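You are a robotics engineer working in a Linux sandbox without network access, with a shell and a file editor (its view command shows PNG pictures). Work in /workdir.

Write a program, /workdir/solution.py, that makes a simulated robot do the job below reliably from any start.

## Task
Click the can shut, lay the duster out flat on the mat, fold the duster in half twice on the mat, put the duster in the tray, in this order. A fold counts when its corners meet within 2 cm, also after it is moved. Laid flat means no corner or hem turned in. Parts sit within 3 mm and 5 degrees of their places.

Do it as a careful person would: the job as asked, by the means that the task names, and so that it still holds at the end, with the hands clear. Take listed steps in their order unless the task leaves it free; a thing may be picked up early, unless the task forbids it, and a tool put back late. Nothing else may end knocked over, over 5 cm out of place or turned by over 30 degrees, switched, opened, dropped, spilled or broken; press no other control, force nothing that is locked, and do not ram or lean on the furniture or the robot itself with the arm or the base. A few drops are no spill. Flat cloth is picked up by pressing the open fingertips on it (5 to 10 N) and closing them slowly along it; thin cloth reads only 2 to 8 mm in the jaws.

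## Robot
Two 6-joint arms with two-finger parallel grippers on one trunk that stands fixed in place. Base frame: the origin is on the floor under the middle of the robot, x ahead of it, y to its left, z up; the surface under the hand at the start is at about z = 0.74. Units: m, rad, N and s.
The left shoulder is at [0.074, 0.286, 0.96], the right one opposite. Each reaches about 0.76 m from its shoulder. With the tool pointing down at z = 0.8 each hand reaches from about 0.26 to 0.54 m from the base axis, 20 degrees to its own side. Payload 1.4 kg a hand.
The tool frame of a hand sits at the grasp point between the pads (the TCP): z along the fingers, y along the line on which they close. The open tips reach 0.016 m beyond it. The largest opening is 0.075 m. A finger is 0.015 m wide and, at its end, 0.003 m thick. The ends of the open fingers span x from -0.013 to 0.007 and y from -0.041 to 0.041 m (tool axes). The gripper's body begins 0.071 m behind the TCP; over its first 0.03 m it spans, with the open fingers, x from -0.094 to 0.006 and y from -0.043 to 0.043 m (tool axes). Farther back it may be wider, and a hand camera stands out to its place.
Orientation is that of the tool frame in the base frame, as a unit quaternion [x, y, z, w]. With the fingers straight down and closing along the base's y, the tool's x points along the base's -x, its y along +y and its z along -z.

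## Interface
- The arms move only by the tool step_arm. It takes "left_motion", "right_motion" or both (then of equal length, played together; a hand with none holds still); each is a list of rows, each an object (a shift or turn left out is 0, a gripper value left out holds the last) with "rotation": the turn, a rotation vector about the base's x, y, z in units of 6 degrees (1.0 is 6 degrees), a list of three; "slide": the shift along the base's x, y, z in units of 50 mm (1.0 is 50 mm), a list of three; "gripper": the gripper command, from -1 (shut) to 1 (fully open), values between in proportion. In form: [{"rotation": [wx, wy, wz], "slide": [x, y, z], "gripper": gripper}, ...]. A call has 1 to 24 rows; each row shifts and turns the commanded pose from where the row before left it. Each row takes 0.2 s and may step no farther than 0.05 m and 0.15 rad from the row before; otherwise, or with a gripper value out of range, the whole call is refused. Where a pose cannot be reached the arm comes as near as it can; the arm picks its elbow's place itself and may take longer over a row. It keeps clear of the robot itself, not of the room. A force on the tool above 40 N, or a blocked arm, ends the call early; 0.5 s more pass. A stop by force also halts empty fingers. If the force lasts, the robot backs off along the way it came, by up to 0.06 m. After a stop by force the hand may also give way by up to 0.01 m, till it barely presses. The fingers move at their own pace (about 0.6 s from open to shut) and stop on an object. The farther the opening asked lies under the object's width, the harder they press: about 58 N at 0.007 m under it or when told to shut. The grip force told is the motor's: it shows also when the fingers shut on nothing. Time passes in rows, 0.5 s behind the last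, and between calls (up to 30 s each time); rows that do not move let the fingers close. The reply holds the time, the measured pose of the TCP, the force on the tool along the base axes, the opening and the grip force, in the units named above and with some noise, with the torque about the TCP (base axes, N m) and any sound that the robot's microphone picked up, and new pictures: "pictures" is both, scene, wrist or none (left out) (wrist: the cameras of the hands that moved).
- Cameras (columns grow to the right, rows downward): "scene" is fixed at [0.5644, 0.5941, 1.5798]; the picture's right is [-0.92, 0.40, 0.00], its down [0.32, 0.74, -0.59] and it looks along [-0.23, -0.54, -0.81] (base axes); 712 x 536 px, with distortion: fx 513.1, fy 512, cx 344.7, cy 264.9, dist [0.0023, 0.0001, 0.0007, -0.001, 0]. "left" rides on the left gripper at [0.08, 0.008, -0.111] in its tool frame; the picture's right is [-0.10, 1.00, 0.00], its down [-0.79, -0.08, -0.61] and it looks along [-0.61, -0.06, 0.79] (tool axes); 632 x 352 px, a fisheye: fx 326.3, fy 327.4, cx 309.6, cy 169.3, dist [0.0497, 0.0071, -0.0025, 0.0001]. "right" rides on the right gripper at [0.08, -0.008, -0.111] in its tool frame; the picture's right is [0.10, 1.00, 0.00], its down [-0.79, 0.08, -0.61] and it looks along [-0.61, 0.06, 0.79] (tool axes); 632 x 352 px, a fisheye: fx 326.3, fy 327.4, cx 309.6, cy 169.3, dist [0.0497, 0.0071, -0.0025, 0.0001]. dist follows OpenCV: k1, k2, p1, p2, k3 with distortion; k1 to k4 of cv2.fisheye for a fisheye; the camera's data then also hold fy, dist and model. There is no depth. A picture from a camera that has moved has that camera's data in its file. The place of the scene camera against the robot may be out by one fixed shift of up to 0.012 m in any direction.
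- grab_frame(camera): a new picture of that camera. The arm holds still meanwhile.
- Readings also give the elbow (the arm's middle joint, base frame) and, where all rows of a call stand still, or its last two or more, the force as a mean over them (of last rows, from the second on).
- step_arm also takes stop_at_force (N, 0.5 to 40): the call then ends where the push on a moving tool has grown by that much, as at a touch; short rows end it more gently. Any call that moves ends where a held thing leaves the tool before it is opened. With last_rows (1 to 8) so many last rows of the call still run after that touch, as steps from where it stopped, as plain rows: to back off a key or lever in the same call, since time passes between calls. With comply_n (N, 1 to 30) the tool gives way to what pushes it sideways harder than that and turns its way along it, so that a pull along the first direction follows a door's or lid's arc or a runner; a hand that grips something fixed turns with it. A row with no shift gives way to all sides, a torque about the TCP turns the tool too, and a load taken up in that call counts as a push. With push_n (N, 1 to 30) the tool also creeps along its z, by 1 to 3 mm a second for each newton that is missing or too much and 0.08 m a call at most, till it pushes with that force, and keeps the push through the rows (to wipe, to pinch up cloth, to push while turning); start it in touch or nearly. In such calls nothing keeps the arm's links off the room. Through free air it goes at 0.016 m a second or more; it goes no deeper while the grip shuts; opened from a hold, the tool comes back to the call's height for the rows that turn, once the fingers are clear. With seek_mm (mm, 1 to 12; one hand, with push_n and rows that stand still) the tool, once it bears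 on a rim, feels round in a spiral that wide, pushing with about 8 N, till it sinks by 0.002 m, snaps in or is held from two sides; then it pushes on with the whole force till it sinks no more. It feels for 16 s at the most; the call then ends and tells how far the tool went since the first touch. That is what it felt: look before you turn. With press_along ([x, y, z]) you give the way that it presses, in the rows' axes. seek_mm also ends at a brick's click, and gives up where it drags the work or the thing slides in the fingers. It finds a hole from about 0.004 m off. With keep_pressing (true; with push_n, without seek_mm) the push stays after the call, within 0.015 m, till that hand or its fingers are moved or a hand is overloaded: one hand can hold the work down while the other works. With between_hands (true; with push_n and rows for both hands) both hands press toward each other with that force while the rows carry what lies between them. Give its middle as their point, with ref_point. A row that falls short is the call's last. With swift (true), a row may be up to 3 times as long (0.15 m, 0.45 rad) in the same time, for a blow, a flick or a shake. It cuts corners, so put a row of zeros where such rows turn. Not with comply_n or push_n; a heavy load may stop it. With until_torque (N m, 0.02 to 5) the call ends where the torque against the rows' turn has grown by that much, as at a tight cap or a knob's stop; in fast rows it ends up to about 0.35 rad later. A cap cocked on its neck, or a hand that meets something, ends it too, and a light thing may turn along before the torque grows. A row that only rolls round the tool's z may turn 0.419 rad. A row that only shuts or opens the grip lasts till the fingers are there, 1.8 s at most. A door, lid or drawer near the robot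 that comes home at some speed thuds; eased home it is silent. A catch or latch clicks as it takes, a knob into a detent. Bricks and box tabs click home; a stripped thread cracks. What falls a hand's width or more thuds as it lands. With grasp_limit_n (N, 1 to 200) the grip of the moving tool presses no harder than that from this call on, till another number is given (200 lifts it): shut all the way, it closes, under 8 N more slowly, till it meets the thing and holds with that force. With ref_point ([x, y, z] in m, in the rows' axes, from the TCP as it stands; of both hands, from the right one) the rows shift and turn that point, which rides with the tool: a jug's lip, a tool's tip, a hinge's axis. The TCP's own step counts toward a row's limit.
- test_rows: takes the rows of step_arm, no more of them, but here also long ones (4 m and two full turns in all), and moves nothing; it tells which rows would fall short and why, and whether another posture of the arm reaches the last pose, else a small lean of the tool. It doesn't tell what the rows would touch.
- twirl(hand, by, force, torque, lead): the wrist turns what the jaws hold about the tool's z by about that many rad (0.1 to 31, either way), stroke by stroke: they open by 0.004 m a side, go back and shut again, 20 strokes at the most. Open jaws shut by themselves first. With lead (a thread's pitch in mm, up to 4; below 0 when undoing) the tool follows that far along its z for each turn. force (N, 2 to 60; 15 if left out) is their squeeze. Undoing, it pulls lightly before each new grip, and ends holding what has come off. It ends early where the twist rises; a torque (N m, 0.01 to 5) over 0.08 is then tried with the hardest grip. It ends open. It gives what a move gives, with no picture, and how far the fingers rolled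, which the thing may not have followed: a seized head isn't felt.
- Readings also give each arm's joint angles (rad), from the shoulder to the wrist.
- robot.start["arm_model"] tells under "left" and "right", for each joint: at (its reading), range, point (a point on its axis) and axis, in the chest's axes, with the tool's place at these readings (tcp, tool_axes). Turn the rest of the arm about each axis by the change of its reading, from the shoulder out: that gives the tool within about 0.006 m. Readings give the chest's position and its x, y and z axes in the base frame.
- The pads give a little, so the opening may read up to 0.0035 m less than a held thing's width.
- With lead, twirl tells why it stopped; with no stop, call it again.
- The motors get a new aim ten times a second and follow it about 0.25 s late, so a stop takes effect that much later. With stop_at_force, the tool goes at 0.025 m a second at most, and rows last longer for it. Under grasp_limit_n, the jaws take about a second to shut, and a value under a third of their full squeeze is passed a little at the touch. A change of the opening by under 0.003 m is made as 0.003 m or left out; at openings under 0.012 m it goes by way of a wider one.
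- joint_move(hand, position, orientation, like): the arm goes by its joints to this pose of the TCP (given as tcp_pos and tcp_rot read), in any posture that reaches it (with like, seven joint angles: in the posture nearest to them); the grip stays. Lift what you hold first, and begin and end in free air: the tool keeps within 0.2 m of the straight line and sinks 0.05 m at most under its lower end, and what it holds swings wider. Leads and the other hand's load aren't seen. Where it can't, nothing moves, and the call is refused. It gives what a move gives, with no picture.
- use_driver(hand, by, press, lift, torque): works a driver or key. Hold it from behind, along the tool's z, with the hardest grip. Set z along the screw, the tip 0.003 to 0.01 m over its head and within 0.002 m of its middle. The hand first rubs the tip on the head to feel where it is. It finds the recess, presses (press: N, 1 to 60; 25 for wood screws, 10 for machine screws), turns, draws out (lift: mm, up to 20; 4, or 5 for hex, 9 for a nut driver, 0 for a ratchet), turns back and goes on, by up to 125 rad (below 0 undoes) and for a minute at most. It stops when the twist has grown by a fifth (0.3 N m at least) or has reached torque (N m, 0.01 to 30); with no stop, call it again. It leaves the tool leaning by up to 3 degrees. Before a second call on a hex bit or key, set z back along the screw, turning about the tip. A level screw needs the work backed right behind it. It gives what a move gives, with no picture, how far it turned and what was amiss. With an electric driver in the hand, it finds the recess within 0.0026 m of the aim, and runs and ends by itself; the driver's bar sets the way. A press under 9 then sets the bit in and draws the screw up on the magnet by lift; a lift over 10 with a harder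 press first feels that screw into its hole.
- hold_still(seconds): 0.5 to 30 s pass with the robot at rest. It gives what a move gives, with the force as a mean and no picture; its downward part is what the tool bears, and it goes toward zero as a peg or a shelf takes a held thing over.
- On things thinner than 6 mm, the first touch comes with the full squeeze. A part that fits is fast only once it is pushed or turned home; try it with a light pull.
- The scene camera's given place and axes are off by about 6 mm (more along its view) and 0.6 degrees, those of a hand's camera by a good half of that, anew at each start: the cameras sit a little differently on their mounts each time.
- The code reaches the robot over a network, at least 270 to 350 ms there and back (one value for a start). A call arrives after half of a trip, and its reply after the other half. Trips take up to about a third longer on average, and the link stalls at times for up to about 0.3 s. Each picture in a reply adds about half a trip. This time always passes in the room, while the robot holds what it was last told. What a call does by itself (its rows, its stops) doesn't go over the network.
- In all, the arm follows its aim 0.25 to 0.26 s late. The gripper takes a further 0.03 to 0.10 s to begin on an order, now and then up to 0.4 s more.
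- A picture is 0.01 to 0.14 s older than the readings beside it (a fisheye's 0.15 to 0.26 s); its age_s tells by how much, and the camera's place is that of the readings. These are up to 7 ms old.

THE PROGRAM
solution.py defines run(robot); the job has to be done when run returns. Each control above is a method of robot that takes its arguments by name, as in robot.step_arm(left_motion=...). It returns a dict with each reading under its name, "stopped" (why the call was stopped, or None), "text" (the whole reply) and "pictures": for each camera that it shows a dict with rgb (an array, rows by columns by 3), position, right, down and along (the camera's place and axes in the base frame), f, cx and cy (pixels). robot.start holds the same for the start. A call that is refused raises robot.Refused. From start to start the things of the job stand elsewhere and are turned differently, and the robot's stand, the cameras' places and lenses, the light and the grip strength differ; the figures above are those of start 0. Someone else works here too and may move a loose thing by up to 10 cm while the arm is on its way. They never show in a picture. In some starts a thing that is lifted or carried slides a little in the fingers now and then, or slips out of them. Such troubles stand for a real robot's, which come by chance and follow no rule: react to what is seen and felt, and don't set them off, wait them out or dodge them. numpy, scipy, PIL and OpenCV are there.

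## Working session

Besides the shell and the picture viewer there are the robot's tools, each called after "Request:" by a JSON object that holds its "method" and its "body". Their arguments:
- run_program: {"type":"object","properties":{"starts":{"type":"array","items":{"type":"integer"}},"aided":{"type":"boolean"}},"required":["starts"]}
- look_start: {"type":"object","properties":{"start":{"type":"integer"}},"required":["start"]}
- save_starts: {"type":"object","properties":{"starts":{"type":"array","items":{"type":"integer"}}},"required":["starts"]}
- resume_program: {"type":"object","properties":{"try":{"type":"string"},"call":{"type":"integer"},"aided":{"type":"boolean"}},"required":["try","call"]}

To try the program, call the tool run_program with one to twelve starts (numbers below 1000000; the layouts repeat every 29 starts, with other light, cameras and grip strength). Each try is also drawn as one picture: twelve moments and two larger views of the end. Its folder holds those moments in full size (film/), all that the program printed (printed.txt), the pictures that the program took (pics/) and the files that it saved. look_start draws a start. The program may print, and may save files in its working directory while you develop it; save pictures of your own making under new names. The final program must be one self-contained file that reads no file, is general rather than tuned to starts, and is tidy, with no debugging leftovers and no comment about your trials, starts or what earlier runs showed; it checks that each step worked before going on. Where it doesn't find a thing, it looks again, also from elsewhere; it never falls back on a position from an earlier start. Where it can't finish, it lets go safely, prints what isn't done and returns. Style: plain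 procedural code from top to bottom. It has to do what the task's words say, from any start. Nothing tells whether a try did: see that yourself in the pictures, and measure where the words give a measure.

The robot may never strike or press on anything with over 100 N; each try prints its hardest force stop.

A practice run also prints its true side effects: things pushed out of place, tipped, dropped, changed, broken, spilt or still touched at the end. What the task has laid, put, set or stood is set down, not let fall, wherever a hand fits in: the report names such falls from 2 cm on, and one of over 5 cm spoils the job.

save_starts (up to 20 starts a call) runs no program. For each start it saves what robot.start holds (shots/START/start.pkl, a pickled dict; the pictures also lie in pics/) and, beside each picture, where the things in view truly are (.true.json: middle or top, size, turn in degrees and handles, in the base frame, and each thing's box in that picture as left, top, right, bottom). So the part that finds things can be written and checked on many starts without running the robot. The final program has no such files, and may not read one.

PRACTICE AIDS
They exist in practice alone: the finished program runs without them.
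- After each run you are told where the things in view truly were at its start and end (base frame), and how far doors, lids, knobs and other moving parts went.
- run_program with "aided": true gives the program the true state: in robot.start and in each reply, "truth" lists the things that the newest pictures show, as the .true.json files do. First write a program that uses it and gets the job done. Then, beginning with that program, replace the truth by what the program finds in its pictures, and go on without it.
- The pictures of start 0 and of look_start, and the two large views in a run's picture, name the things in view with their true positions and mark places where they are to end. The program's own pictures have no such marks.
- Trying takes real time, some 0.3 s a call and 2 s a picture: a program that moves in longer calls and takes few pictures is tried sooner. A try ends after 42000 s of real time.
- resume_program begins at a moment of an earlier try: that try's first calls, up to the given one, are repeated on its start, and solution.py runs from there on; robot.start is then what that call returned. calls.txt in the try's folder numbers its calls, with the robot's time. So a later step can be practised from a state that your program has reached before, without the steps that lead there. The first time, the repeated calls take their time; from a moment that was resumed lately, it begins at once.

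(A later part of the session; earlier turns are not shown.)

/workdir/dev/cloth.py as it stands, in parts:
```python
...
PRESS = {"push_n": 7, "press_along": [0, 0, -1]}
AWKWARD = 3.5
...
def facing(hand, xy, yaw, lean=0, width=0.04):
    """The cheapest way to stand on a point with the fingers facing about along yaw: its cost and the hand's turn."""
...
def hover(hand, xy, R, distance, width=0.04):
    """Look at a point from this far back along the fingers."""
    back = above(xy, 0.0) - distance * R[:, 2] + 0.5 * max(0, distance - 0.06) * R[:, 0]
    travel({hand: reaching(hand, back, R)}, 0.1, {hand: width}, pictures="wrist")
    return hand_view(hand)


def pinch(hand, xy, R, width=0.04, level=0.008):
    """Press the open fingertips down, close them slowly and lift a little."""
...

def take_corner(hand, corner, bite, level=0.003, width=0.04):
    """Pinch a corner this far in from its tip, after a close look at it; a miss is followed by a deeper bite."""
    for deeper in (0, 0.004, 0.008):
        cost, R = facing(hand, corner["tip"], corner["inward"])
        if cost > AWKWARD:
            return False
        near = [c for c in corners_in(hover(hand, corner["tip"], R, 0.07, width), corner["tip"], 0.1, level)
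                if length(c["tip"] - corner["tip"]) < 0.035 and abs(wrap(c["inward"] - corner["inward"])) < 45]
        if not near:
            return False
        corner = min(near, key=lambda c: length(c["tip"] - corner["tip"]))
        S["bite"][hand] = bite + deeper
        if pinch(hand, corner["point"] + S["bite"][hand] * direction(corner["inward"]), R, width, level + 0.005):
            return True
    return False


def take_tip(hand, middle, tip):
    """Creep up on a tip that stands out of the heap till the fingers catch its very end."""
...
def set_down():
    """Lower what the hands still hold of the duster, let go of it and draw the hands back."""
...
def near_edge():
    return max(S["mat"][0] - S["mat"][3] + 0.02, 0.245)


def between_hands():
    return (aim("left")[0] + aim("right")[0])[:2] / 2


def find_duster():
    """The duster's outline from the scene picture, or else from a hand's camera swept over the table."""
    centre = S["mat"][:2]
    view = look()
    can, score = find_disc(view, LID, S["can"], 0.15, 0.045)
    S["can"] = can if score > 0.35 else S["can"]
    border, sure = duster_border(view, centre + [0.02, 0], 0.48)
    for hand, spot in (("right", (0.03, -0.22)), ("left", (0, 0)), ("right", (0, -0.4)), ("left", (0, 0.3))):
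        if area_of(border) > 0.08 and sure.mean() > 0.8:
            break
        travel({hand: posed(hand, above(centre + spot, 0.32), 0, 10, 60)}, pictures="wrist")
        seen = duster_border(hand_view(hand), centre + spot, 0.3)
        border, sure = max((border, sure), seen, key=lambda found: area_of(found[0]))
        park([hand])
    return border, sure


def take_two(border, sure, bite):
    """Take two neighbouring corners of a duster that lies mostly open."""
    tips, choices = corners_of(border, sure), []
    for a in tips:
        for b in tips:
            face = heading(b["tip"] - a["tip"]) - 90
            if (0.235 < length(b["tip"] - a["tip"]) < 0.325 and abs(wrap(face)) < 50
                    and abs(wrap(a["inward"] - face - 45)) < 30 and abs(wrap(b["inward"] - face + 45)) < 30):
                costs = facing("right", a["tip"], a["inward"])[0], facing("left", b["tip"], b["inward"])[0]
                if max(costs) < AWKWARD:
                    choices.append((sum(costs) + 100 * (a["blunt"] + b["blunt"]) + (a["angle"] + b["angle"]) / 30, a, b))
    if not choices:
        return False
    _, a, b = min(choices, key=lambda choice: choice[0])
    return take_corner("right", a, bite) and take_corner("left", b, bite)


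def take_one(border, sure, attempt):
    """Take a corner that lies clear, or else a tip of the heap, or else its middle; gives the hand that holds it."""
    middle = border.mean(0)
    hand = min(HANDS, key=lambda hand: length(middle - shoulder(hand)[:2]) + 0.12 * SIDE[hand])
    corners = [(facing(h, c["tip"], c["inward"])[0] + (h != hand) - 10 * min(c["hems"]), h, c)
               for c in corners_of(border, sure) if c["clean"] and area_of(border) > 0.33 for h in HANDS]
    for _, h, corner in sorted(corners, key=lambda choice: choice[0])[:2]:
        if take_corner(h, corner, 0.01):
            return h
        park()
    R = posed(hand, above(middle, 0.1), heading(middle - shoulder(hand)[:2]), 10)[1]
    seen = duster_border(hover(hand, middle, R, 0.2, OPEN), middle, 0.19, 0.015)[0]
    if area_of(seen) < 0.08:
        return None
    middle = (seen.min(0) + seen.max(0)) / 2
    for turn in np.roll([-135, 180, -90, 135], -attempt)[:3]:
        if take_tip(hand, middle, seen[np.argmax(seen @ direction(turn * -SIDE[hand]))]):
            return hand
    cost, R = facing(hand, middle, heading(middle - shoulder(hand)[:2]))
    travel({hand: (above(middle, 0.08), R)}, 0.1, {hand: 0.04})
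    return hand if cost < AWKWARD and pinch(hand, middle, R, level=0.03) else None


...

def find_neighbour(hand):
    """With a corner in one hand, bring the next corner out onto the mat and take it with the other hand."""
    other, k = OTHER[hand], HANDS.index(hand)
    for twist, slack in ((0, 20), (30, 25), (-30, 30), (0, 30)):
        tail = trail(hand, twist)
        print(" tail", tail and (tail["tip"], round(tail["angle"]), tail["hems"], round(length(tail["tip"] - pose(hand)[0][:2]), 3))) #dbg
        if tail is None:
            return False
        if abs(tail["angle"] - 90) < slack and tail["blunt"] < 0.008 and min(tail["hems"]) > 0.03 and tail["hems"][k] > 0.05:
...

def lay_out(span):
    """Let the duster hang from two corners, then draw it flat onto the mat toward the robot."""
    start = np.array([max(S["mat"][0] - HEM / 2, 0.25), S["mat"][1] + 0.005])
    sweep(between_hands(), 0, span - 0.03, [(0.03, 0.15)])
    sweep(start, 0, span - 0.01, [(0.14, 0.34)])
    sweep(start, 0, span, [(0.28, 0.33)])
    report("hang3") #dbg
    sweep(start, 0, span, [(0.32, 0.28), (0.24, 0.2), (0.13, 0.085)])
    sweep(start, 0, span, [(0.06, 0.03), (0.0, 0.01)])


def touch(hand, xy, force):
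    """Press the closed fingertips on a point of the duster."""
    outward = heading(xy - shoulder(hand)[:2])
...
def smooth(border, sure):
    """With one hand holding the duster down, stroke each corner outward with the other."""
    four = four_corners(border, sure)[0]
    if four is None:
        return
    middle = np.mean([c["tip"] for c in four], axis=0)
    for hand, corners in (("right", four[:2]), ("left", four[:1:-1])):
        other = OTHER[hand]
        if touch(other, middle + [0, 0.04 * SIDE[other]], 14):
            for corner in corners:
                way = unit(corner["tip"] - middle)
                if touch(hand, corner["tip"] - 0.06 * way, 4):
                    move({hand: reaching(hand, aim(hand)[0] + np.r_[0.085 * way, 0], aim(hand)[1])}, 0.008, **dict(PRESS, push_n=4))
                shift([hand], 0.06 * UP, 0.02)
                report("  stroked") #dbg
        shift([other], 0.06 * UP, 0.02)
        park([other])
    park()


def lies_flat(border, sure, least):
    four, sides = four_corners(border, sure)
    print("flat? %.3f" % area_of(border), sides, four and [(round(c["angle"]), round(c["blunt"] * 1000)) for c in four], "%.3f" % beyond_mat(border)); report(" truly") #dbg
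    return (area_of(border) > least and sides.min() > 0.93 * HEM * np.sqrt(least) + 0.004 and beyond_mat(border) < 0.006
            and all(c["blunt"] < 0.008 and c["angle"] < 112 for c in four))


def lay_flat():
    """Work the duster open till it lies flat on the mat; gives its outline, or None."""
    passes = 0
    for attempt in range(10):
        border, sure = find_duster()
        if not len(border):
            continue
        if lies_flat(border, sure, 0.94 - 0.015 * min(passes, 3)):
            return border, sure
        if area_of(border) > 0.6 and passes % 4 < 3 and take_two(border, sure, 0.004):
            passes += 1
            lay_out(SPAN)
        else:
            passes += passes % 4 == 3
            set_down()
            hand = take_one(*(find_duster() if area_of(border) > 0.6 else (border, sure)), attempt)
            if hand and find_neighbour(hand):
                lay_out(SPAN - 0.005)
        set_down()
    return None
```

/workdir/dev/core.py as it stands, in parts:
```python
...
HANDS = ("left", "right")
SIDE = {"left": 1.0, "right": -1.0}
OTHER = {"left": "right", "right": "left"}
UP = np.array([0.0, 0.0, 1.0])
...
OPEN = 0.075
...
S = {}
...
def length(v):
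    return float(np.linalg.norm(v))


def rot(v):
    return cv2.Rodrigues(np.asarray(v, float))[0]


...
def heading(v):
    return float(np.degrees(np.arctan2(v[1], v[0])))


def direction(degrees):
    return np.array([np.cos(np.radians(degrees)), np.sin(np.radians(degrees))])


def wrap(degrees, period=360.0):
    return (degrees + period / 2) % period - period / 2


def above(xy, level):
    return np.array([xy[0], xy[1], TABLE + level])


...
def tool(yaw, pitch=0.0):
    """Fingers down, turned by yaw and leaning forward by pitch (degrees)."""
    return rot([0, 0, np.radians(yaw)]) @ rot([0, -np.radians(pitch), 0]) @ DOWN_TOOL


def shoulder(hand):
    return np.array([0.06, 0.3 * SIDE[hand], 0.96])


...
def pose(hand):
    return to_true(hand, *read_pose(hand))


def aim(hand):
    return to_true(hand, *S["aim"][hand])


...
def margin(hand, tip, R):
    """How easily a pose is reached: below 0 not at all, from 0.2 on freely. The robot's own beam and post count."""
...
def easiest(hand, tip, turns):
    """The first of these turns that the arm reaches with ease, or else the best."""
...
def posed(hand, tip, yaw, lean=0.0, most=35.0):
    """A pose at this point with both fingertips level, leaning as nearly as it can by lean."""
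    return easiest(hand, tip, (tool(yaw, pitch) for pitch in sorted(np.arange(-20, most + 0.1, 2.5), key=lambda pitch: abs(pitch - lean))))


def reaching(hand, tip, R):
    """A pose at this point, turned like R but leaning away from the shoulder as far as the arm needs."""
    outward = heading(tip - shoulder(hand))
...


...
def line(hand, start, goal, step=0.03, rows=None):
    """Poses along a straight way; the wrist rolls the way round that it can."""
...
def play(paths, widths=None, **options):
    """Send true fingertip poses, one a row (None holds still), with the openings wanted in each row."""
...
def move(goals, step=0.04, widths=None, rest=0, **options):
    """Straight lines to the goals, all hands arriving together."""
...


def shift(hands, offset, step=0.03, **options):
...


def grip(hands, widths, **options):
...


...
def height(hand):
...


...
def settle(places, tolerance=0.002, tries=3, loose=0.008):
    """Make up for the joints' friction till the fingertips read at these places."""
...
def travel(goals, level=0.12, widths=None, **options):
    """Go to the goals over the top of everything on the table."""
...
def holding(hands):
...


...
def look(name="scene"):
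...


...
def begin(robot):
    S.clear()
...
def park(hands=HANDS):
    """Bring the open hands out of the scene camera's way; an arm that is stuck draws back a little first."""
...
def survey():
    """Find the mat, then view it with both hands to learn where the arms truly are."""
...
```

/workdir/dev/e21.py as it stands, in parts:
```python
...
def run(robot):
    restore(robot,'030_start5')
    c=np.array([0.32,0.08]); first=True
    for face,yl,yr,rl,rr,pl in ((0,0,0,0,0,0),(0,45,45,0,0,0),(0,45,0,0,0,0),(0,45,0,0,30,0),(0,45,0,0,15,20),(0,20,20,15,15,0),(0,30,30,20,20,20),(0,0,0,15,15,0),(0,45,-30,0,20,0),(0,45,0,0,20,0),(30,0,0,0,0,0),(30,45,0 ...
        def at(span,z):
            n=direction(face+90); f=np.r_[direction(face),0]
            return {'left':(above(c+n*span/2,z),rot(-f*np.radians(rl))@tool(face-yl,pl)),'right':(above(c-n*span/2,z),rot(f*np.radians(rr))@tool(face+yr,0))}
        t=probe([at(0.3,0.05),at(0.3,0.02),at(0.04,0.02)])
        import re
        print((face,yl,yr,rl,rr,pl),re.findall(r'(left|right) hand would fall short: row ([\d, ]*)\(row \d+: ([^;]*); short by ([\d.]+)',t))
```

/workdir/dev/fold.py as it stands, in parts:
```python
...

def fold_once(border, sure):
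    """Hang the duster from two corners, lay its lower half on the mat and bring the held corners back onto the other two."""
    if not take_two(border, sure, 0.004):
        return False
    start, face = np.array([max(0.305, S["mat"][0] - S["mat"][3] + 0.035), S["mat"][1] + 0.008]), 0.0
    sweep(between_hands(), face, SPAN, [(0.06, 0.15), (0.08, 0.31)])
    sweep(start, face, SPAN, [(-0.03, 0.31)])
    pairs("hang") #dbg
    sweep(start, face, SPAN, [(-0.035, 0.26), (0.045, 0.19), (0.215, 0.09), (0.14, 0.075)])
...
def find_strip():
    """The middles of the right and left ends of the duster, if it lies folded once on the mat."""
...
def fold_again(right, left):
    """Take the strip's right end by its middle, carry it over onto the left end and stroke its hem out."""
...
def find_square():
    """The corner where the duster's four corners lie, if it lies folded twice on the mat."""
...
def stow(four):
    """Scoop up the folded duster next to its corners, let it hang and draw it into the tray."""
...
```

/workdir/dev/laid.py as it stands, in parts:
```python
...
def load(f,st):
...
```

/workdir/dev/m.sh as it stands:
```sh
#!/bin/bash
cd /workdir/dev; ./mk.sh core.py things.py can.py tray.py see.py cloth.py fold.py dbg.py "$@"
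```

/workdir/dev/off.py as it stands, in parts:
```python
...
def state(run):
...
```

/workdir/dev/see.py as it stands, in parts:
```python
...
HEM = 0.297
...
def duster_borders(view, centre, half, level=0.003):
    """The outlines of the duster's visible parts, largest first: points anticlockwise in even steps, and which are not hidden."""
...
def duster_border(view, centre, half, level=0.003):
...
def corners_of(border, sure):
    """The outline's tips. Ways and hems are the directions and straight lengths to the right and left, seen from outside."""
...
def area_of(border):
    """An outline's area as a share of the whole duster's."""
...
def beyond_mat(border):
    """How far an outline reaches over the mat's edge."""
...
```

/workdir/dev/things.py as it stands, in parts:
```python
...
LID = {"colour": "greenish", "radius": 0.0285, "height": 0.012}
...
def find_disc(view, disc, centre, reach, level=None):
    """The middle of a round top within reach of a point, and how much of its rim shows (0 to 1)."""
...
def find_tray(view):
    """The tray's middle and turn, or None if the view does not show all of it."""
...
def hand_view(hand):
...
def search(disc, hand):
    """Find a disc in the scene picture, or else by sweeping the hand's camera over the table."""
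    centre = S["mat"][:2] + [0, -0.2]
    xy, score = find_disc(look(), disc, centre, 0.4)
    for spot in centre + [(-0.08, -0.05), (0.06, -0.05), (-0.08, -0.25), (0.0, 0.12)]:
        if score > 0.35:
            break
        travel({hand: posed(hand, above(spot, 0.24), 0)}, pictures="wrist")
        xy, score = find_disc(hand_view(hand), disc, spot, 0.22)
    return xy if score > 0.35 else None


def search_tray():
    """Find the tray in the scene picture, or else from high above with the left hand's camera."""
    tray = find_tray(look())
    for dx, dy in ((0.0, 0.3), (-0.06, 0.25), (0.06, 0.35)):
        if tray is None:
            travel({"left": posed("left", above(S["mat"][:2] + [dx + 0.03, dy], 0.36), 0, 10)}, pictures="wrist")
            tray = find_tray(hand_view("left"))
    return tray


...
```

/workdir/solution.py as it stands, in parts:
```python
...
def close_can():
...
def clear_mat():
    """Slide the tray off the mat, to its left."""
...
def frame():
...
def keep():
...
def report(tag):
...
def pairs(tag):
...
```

View /workdir/tmp/a.png

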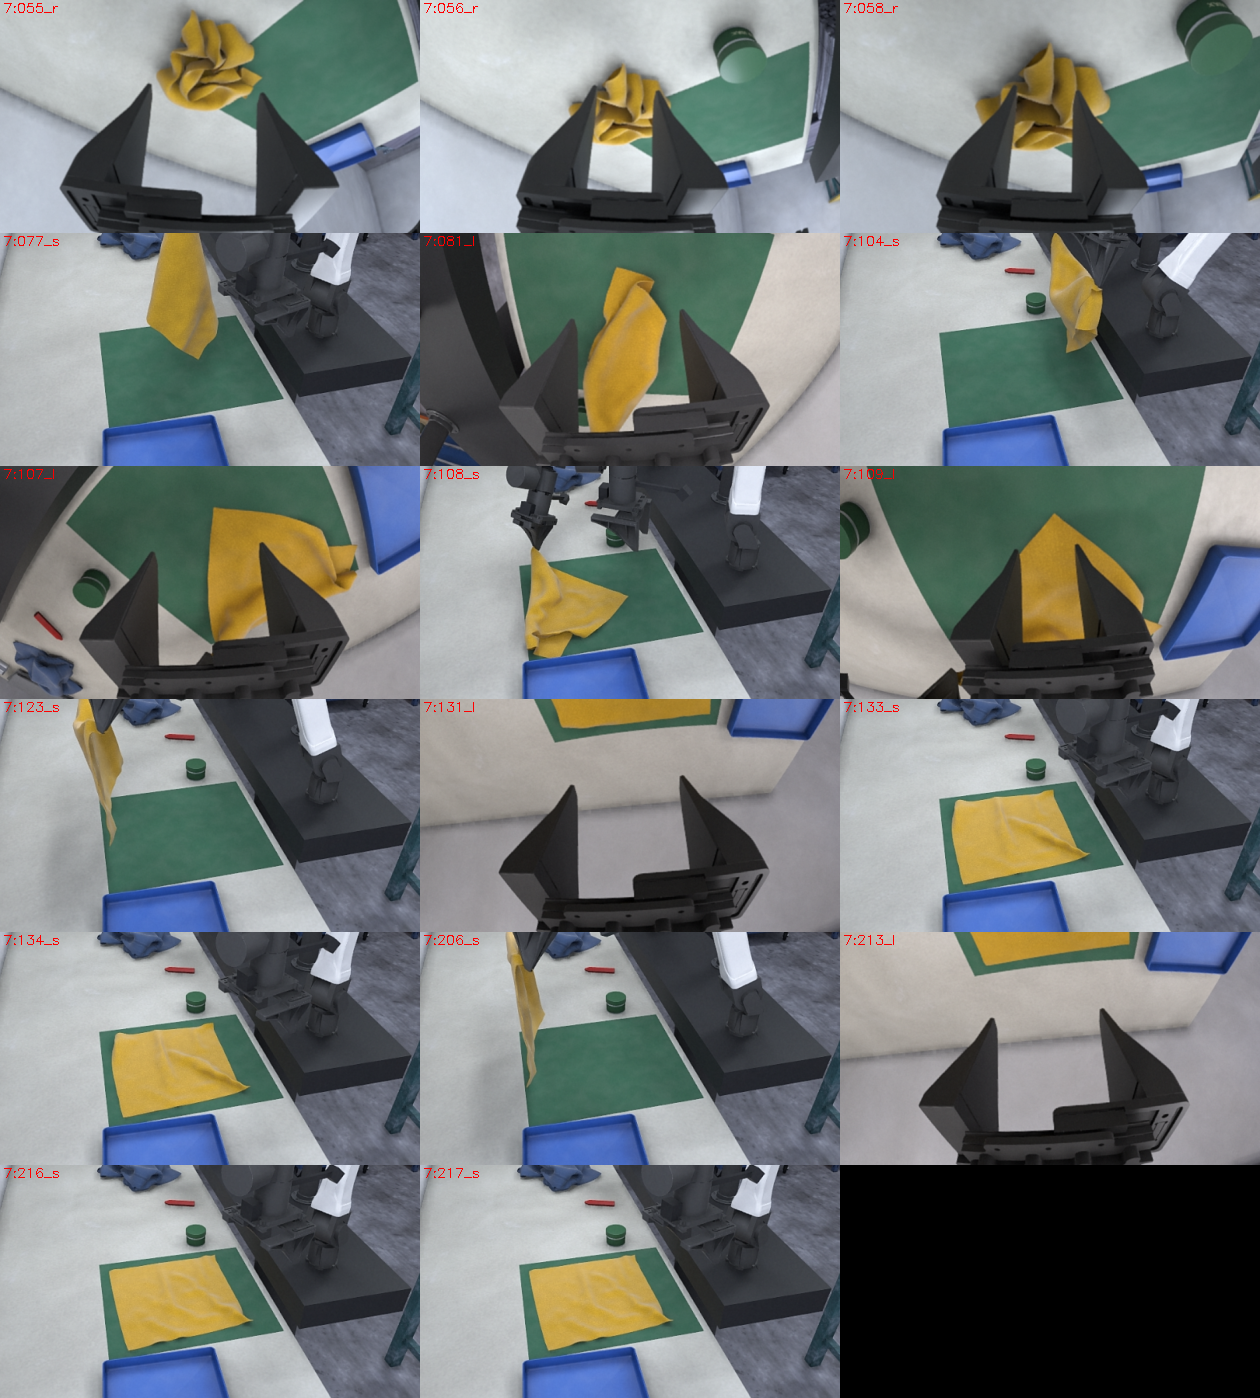

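```bash
cd /workdir/dev; mkdir -p old; cp core.py things.py see.py cloth.py fold.py old/; python3 - <<'P'
import re
def sub(f,a,b,cnt=1):
    s=open(f).read(); assert a in s,(f,a); open(f,'w').write(s.replace(a,b,cnt))
def cut(f,name):
    s=open(f).read(); m=re.search(r'\n\ndef %s\(.*?(?=\n\n\n(?:def |# ---)|\Z)'%name,s,re.S); assert m,name
    open(f,'w').write(s[:m.start()]+s[m.end():].removeprefix('\n')); return m.group(0)
open('ed.py','w').write('''import re
def sub(f,a,b,cnt=1):
    s=open(f).read(); assert a in s,(f,a); open(f,'w').write(s.replace(a,b,cnt))
def _find(s,name):
    m=re.search(r'^def %s\\(.*?(?=\\n\\n\\n(?:def |# ---)|\\n*\\Z)'%name,s,re.S|re.M); assert m,name; return m
def put(f,name,text):
    s=open(f).read(); m=_find(s,name); open(f,'w').write(s[:m.start()]+text.strip('\\n')+s[m.end():])
def cut(f,name):
    s=open(f).read(); m=_find(s,name); open(f,'w').write(s[:m.start()-3]+s[m.end():]); return m.group(0)
def after(f,name,text):
    s=open(f).read(); m=_find(s,name); open(f,'w').write(s[:m.end()]+'\\n\\n\\n'+text.strip('\\n')+s[m.end():])
''')
P
python3 - <<'P'
exec(open('ed.py').read())
cut('cloth.py','hover'); cut('cloth.py','touch'); cut('cloth.py','smooth')
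after('things.py','hand_view','''
def viewpoint(xy, R, distance):
    return above(xy, 0.0) - distance * R[:, 2] + 0.5 * max(0, distance - 0.06) * R[:, 0]


def hover(hand, xy, R, distance, width=OPEN):
    """Look at a point from this far back along the fingers."""
    travel({hand: reaching(hand, viewpoint(xy, R, distance), R)}, 0.1, {hand: width}, pictures="wrist")
    return hand_view(hand)


def overlook(hand, xy, distance=0.26):
    """Look down on a point from high up, leaning no more than the arm needs."""
    turns = [tool(heading(xy - shoulder(hand)[:2]) + off, pitch) for pitch in range(0, 45, 5) for off in (0, -45, 45, -90, 90)]
    return hover(hand, xy, max(turns, key=lambda R: min(0.2, margin(hand, viewpoint(xy, R, distance), R))), distance)
''')
sub('things.py','''        travel({hand: posed(hand, above(spot, 0.24), 0)}, pictures="wrist")
        xy, score = find_disc(hand_view(hand), disc, spot, 0.22)''','''        xy, score = find_disc(overlook(hand, spot, 0.2), disc, spot, 0.22)''')
sub('things.py','''            travel({"left": posed("left", above(S["mat"][:2] + [dx + 0.03, dy], 0.36), 0, 10)}, pictures="wrist")
            tray = find_tray(hand_view("left"))''','''            tray = find_tray(overlook("left", S["mat"][:2] + [dx, dy]))''')
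put('see.py','four_corners','''
def corner_at(border, sure, point, inward):
    """The corner at a point of an outline; where the outline is round, a blunt one stands in."""
    near = [c for c in corners_of(border, sure) if length(c["point"] - point) < 0.012 and abs(wrap(c["inward"] - inward)) < 50]
    blunt = {"tip": point, "point": point, "angle": 180, "inward": inward, "ways": (direction(inward - 45), direction(inward + 45)),
             "hems": (0, 0), "blunt": 0.02, "clean": False}
    return min(near, key=lambda c: length(c["point"] - point), default=blunt)


def outermost(parts, outward, centre=(0, 0), reach=np.inf):
    """The visible corner that stands out farthest in a direction, within reach of a point, or None."""
    found = []
    for border, sure in parts:
        points = border[sure & (np.linalg.norm(border - centre, axis=1) < reach)]
        if len(points):
            found.append(corner_at(border, sure, points[np.argmax(points @ direction(outward))], outward + 180))
    return max(found, key=lambda c: c["point"] @ direction(outward), default=None)


def four_corners(border, face=0.0):
    """The outline's corners toward near right, far right, far left and near left, and the sides that end at them."""
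    four = [outermost([(border, np.ones(len(border), bool))], face + outward) for outward in (-135, -45, 45, 135)]
    return four, np.array([length(four[k]["tip"] - four[k - 1]["tip"]) for k in range(4)])
''')
put('cloth.py','take_corner','''
def take_corner(hand, corner, bite):
    """Pinch a corner this far in from its tip, after a close look at it; a miss is followed by a deeper bite."""
    for deeper in (0, 0.004, 0.008):
        cost, R = facing(hand, corner["point"], corner["inward"])
        if cost > AWKWARD:
            return False
        parts = duster_borders(hover(hand, corner["point"], R, 0.07, 0.04), corner["point"], 0.1)
        corner = outermost(parts, corner["inward"] + 180, corner["point"], 0.04)
        if corner is None:
            return False
        S["bite"][hand] = bite + deeper
        if pinch(hand, corner["point"] + S["bite"][hand] * direction(corner["inward"]), R):
            return True
    return False
''')
put('cloth.py','sweep','''
def side_by_side(middle, face, span, level, toe=35):
    """Poses for both hands, level and turned toward each other."""
    return {hand: reaching(hand, above(middle + side * span / 2 * direction(face + 90), level + sag(hand)), tool(face - side * toe))
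            for hand, side in SIDE.items()}


def sweep(start, face, span, stops, toe=35, **options):
    """Carry both hands side by side through stops: each a way ahead of the start and a height. True if both still hold."""
    paths, last = {hand: [] for hand in HANDS}, {hand: aim(hand) for hand in HANDS}
    for ahead, level in stops:
        goals = side_by_side(start + ahead * direction(face), face, span, level, toe)
        rows = max(len(line(hand, last[hand], goals[hand], 0.025)) for hand in HANDS)
        for hand in HANDS:
            paths[hand] += line(hand, last[hand], goals[hand], rows=rows)
        last = goals
    play({hand: path + [None] * 2 for hand, path in paths.items()}, **options)
    return holding(HANDS)
''')
after('cloth.py','pat','''
def spread(corners):
    """Undo the pinch at corners: stand astride the ridge that it left and open the fingers."""
    spots = {hand: c["point"] + 0.03 * direction(c["inward"]) for hand, c in corners.items()}
    turns = {hand: facing(hand, spots[hand], c["inward"], width=0.05) for hand, c in corners.items()}
    hands = [hand for hand in corners if turns[hand][0] < AWKWARD]
    if hands:
        travel({hand: (above(spots[hand], 0.04), turns[hand][1]) for hand in hands}, 0.1, {hand: 0.02 for hand in hands})
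        if settle({hand: above(spots[hand], 0.03) for hand in hands}, 0.003):
            for hand in hands:
                grip([hand], [0.02] * 11, **PRESS)
                grip([hand], [0.03, 0.04, 0.05] + [0.05] * 3, **PRESS)
        shift(hands, 0.08 * UP, 0.02)
''')
put('cloth.py','find_duster','''
def find_duster(level=0.003):
    """With the hands out of the way, the duster's outline from the scene picture, or else from a hand's camera."""
    set_down()
    centre, view = S["mat"][:2], look()
    can, score = find_disc(view, LID, S["can"], 0.15, 0.045)
    S["can"] = can if score > 0.35 else S["can"]
    border, sure = duster_border(view, centre + [0.02, 0], 0.48, level)
    for hand, spot in (("right", (0.05, -0.22)), ("left", (0, 0)), ("right", (0, -0.4)), ("left", (0, 0.3))):
        if area_of(border) > 0.06 and sure.mean() > 0.5:
            break
        seen = duster_border(overlook(hand, centre + spot), centre + spot, 0.3, level)
        border, sure = max((border, sure), seen, key=lambda found: area_of(found[0]))
        park([hand])
    return border, sure
''')
put('cloth.py','take_two','''
def take_two(four):
    """Take the two near corners of a duster that lies mostly open."""
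    face = heading(four[3]["tip"] - four[0]["tip"]) - 90
    return abs(wrap(face)) < 40 and all(take_corner(hand, dict(corner, inward=face - 45 * SIDE[hand]), 0.004)
                                        for hand, corner in (("right", four[0]), ("left", four[3])))
''')
put('cloth.py','take_one','''
def take_one(border, sure, attempt):
    """Take a corner that lies clear, or else a tip of the heap, or else its middle; gives the hand that holds it."""
    middle = border.mean(0)
    corners = [(facing(hand, c["tip"], c["inward"])[0] + SIDE[hand] - 10 * min(c["hems"]), hand, c)
               for c in corners_of(border, sure) if c["clean"] and area_of(border) > 0.55 for hand in HANDS]
    for _, hand, corner in sorted(corners, key=lambda choice: choice[0])[:2]:
        if take_corner(hand, corner, 0.008):
            return hand
        park()
    hand = min(HANDS, key=lambda hand: length(middle - shoulder(hand)[:2]) + 0.12 * SIDE[hand])
    seen = duster_border(overlook(hand, middle, 0.2), middle, 0.19, 0.015)[0] if area_of(border) < 0.33 else border
    if area_of(seen) < 0.06:
        return None
    middle = (seen.min(0) + seen.max(0)) / 2
    for turn in np.roll([-135, 180, -90, 135], -attempt)[:3]:
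        if take_tip(hand, middle, seen[np.argmax(seen @ direction(turn * -SIDE[hand]))]):
            return hand
    cost, R = facing(hand, middle, heading(middle - shoulder(hand)[:2]))
    travel({hand: (above(middle, 0.08), R)}, 0.1, {hand: 0.04})
    return hand if cost < AWKWARD and pinch(hand, middle, R, level=0.03) else None
''')
put('cloth.py','trail','''
def trail(hand, start, way, yaw, stops):
    """Let the duster hang from one hand, then draw it onto the mat so that its lowest point, a corner, trails behind."""
    move({hand: reaching(hand, above(aim(hand)[0], max(0.2, height(hand))), aim(hand)[1])}, 0.03)
    move({hand: posed(hand, above((start + aim(hand)[0][:2]) / 2, 0.42), yaw, 30, 70)}, 0.03)
    move({hand: posed(hand, above(start, 0.43), yaw, 30, 70)}, 0.03, rest=4)
    report(" hang") #dbg
    for along, level in stops:
        move({hand: posed(hand, above(start + along * direction(way), level), yaw, 20, 70)}, 0.025)
    return holding([hand])


def regrip(hand):
    """Lay the duster down away from the robot and take the corner that trails with the right hand."""
    start = np.array([0.3, S["mat"][1] - 0.05])
    trail(hand, start, 0, heading(start + [0.15, 0] - shoulder(hand)[:2]), [(0.0, 0.39), (0.08, 0.31), (0.25, 0.13), (0.3, 0.04)])
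    tail = outermost([find_duster()], 180)
    print(" regrip", tail and (tail["tip"], round(tail["angle"]), tail["hems"])) #dbg
    return tail is not None and take_corner("right", tail, 0.008)


def take_hem(least):
    """Trail the duster from the right hand and, if it is long enough, take a hem near the trailing corner with the left."""
    start = np.array([S["mat"][0] / 2 + 0.19, min(S["mat"][1] + 0.13, 0.265)])
    if not trail("right", start, -100, 70, [(0.0, 0.39), (0.1, 0.32), (0.31, 0.13)]):
        return False
    spot, held = start - [0, 0.01], pose("right")[0][:2]
    parts = duster_borders(hover("left", spot, posed("left", above(spot, 0.1), -80)[1], 0.17), spot, 0.19)
    tail = outermost(parts, 80)
    print(" tail", tail and (tail["tip"], round(tail["angle"]), tail["hems"], round(length(tail["point"] - held), 3))) #dbg
    if tail is None or length(tail["point"] - held) < least:
        return False
    side = 0 if tail["hems"][1] < 0.05 < tail["hems"][0] else 1
    border = np.vstack([border for border, _ in parts])
    spot = border[np.argmin(np.linalg.norm(border - tail["point"] - 0.06 * tail["ways"][side], axis=1))]
    inward = direction(heading(spot - tail["point"]) + (90, -90)[side])
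    cost, R = facing("left", spot, heading(held - spot))
    if cost > AWKWARD:
        return False
    travel({"left": (above(spot + 0.012 * inward, 0.04), R)}, 0.06, {"left": 0.04})
    return any(pinch("left", spot + bite * inward, R) for bite in (0.012, 0.018))
''')
put('cloth.py','find_neighbour','''
def take_neighbour():
    """Hang the duster between a corner and the far hem, lay the corner that hangs lowest on the mat and take it instead of the hem."""
    start = np.array([near_edge(), S["mat"][1]])
    sweep(start, 0, 0.26, [(0.06, 0.2)], 60)
    sweep(start, 0, 0.3, [(0.0, 0.27)], 60)
    if not sweep(start, 0, 0.3, [(0.0, 0.24), (0.1, 0.17), (0.27, 0.05)], 50):
        return False
    move({"left": reaching("left", aim("left")[0] - 0.03 * UP, aim("left")[1])}, 0.015, rest=1)
    grip(["left"], [0.02, 0.04, 0.04])
    spot, held = start + [0.07, 0], pose("right")[0][:2]
    corner = outermost(duster_borders(hover("left", spot, posed("left", above(spot, 0.1), -30)[1], 0.16), spot, 0.19), 170)
    print(" next", corner and (corner["tip"], round(corner["angle"]), corner["hems"], round(length(corner["tip"] - held), 3))); report(" wedge") #dbg
    return corner is not None and length(corner["point"] - held) > 0.17 and take_corner("left", corner, 0.008)


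def open_out(hand):
    """From any hold on the duster, work on till the hands hold two neighbouring corners."""
    for least in (0.29, 0.26, 0.24):
        if hand == "right" and take_hem(least):
            return take_neighbour()
        park([OTHER[hand]])
        if not (holding([hand]) and regrip(hand)):
            return False
        hand = "right"
    return False
''')
put('cloth.py','lay_out','''
def lay_out(span):
    """Let the duster hang from two corners far out, then draw it flat onto the mat toward the robot."""
    start = np.array([max(S["mat"][0] - S["mat"][3] + 0.025, 0.25), S["mat"][1] + 0.005])
    far = next((ahead for ahead in np.arange(0.43, 0.3, -0.01)
                if min(margin(hand, *goal) for hand, goal in side_by_side(start + [ahead, 0], 0, span, 0.32).items()) > 0.15), 0.3)
    sweep(between_hands(), 0, span - 0.03, [(0.03, 0.15)])
    sweep(start, 0, span - 0.01, [(0.14, 0.35)])
    if sweep(start, 0, span, [(far - 0.03, 0.35), (far, 0.32)]):
        report(" hang3 far %.2f" % far) #dbg
        sweep(start, 0, span, [(far - 0.02, 0.295), (far - 0.15, 0.215), (0.13, 0.095)])
        sweep(start, 0, span, [(0.06, 0.035), (0.0, 0.01)])
''')
put('cloth.py','lies_flat','''
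def lies_flat(border, least):
    four, sides = four_corners(border)
    print("flat? %.3f" % area_of(border), sides, [(round(c["angle"]), round(c["blunt"] * 1000)) for c in four], "%.3f" % beyond_mat(border)); report(" truly t=%.0f" % S["reply"]["time"]) #dbg
    return (area_of(border) > least and sides.min() > 0.93 * HEM * np.sqrt(least) and beyond_mat(border) < 0.006
            and all(c["blunt"] < 0.008 and c["angle"] < 112 for c in four))
''')
put('cloth.py','lay_flat','''
def lay_flat():
    """Work the duster open till it lies flat on the mat; gives its corners, or None."""
    passes, laid = 0, 0
    for attempt in range(7):
        border, sure = find_duster()
        if not len(border):
            continue
        four, sides = four_corners(border)
        if area_of(border) > 0.86:
            lies_flat(border, 0.9) #dbg
            spread({"right": four[0], "left": four[3]})
            border, sure = find_duster()
            four, sides = four_corners(border)
        if lies_flat(border, max(0.9, 0.94 - 0.01 * laid)):
            return four
        if area_of(border) > (0.6, 0.6, 0.8, 0.86, 1.1)[passes] and 0.2 < sides[0] < 0.33 and take_two(four):
            passes, laid = passes + 1, laid + 1
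            lay_out(np.clip(sides[0] + 0.01, 0.25, 0.275))
        else:
            passes = 1
            hand = take_one(*(find_duster() if area_of(border) > 0.6 else (border, sure)), attempt)
            if hand and open_out(hand):
                laid += 1
                lay_out(0.26)
    return None
''')
sub('fold.py','def fold_once(border, sure):','def fold_once(four):')
sub('fold.py','take_two(border, sure, 0.004)','take_two(four)')
sub('fold.py','four_corners(border, sure)','four_corners(border)',9)
P
cat > e33.py <<'P'
def mark(tag):
    print('== %s t=%.0f'%(tag,S['reply']['time'])); keep()
def run(robot):
    begin(robot); survey(); frame()
    ok=close_can(); mark('can %s'%ok)
    if not ok: return
    park(); clear_mat(); mark('tray')
    flat=lay_flat(); mark('flat %s'%bool(flat))
    if flat and fold_once(flat):
        ends=find_strip(); mark('once')
        if ends and fold_again(*ends):
            c=find_square(); mark('twice')
            if c and stow(c):
                set_down(); mark('stowed'); pairs('stowed')
    set_down(); keep()
P
./m.sh e33.py; cat > t9.py <<'P'
exec(open('../solution.py').read())
import pickle,builtins
print=builtins.print
S.update(pickle.load(open('../runs/069_start7/state.pkl','rb'))); S['error']={k:0*v for k,v in S['error'].items()}
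sag=lambda h:0.005
for my in (0.005,0.105,0.205):
    for hand in HANDS:
        start=np.array([0.3,my-0.05]); yaw=heading(start+[0.15,0]-shoulder(hand)[:2])
        print(my,hand,round(yaw),[(round(margin(hand,*P),2),round(np.degrees(np.arcsin(-P[1][2,0])))) for a,l in [(0,.43),(0.0, 0.39), (0.08, 0.31), (0.25, 0.13), (0.3, 0.04)] for P in [posed(hand,above(start+[a,0],l),yaw,20,70)]])
    start=np.array([0.25,my+0.005]); span=0.275
    far = next((ahead for ahead in np.arange(0.43, 0.3, -0.01) if min(margin(hand, *goal) for hand, goal in side_by_side(start + [ahead, 0], 0, span, 0.32).items()) > 0.15), 0.3)
    print(' far',round(far,2),[[round(margin(h,*g),2) for h,g in side_by_side(start+[a,0],0,span,l).items()] for a,l in [(0.14,.35),(far-.03,.35),(far,.32),(far-.02,.295)]])
    for x in (0.34,0.36,0.38,0.40,0.42,0.44):
        p=above((x,my+0.008-0.148+0.027),0); slant=rot(-np.radians(6)*np.r_[direction(180),0])
        R=easiest('left',p,(slant@tool(0,l) for l in range(0,40,3)))[1]; print('  scoop',x,round(margin('left',p,R),2),round(np.degrees(np.arcsin(-R[2,0]))),end='')
    print()
P
python3 t9.py; python3 - <<'P'
import json,glob
for n in range(29):
    for t in json.load(open(f'/workdir/shots/{n}/pics/000_scene.true.json'))['things']:
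        if t['name']=='mat': print(n,t['top'][:2],end='; ')
P
nproc; free -g | head -2
```

```text
dups ['play']
0.005 left -41 [(np.float64(0.22), 48), (np.float64(0.24), 40), (np.float64(0.24), 32), (np.float64(0.28), 38), (np.float64(0.27), 42)]
0.005 right 33 [(np.float64(0.21), 42), (np.float64(0.2), 35), (np.float64(0.27), 25), (np.float64(0.28), 28), (np.float64(0.26), 32)]
 far 0.43 [[np.float64(0.22), np.float64(0.25)], [np.float64(0.2), np.float64(0.24)], [np.float64(0.24), np.float64(0.27)], [np.float64(0.22), np.float64(0.26)]]
  scoop 0.34 0.22 15  scoop 0.36 0.26 21  scoop 0.38 0.24 24  scoop 0.4 0.22 27  scoop 0.42 0.21 30  scoop 0.44 0.26 36
0.105 left -32 [(np.float64(0.24), 45), (np.float64(0.23), 38), (np.float64(0.25), 25), (np.float64(0.21), 25), (np.float64(0.22), 30)]
0.105 right 42 [(np.float64(0.22), 48), (np.float64(0.24), 40), (np.float64(0.23), 32), (np.float64(0.23), 38), (np.float64(0.28), 45)]
 far 0.42 [[np.float64(0.24), np.float64(0.25)], [np.float64(0.21), np.float64(0.23)], [np.float64(0.26), np.float64(0.17)], [np.float64(0.24), np.float64(0.24)]]
  scoop 0.34 0.52 0  scoop 0.36 0.41 0  scoop 0.38 0.29 0  scoop 0.4 0.25 3  scoop 0.42 0.21 6  scoop 0.44 0.26 12
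0.205 left -20 [(np.float64(0.2), 45), (np.float64(0.21), 38), (np.float64(0.24), 22), (np.float64(0.3), 20), (np.float64(0.21), 22)]
0.205 right 49 [(np.float64(0.26), 60), (np.float64(0.24), 53), (np.float64(0.28), 48), (np.float64(0.24), 53), (np.float64(0.25), 63)]
 far 0.36 [[np.float64(0.25), np.float64(0.22)], [np.float64(0.23), np.float64(0.23)], [np.float64(0.22), np.float64(0.19)], [np.float64(0.29), np.float64(0.24)]]
  scoop 0.34 0.79 0  scoop 0.36 0.74 0  scoop 0.38 0.69 0  scoop 0.4 0.64 0  scoop 0.42 0.51 0  scoop 0.44 0.37 0
0 [0.41, 0.055]; 1 [0.41, 0.055]; 2 [0.46, 0.055]; 3 [0.46, 0.005]; 4 [0.46, 0.105]; 5 [0.46, 0.205]; 6 [0.41, 0.155]; 7 [0.36, 0.205]; 8 [0.41, 0.155]; 9 [0.41, 0.155]; 10 [0.41, 0.055]; 11 [0.46, 0.105]; 12 [0.46, 0.005]; 13 [0.41, 0.055]; 14 [0.46, 0.105]; 15 [0.41, 0.105]; 16 [0.46, 0.055]; 17 [0.46, 0.105]; 18 [0.46, 0.105]; 19 [0.41, 0.005]; 20 [0.46, 0.205]; 21 [0.41, 0.155]; 22 [0.46, 0.105]; 23 [0.46, 0.105]; 24 [0.46, 0.205]; 25 [0.46, 0.105]; 26 [0.46, 0.205]; 27 [0.41, 0.055]; 28 [0.36, 0.005]; 2
               total        used        free      shared  buff/cache   available
Mem:               3           0           3           0           0           3
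```

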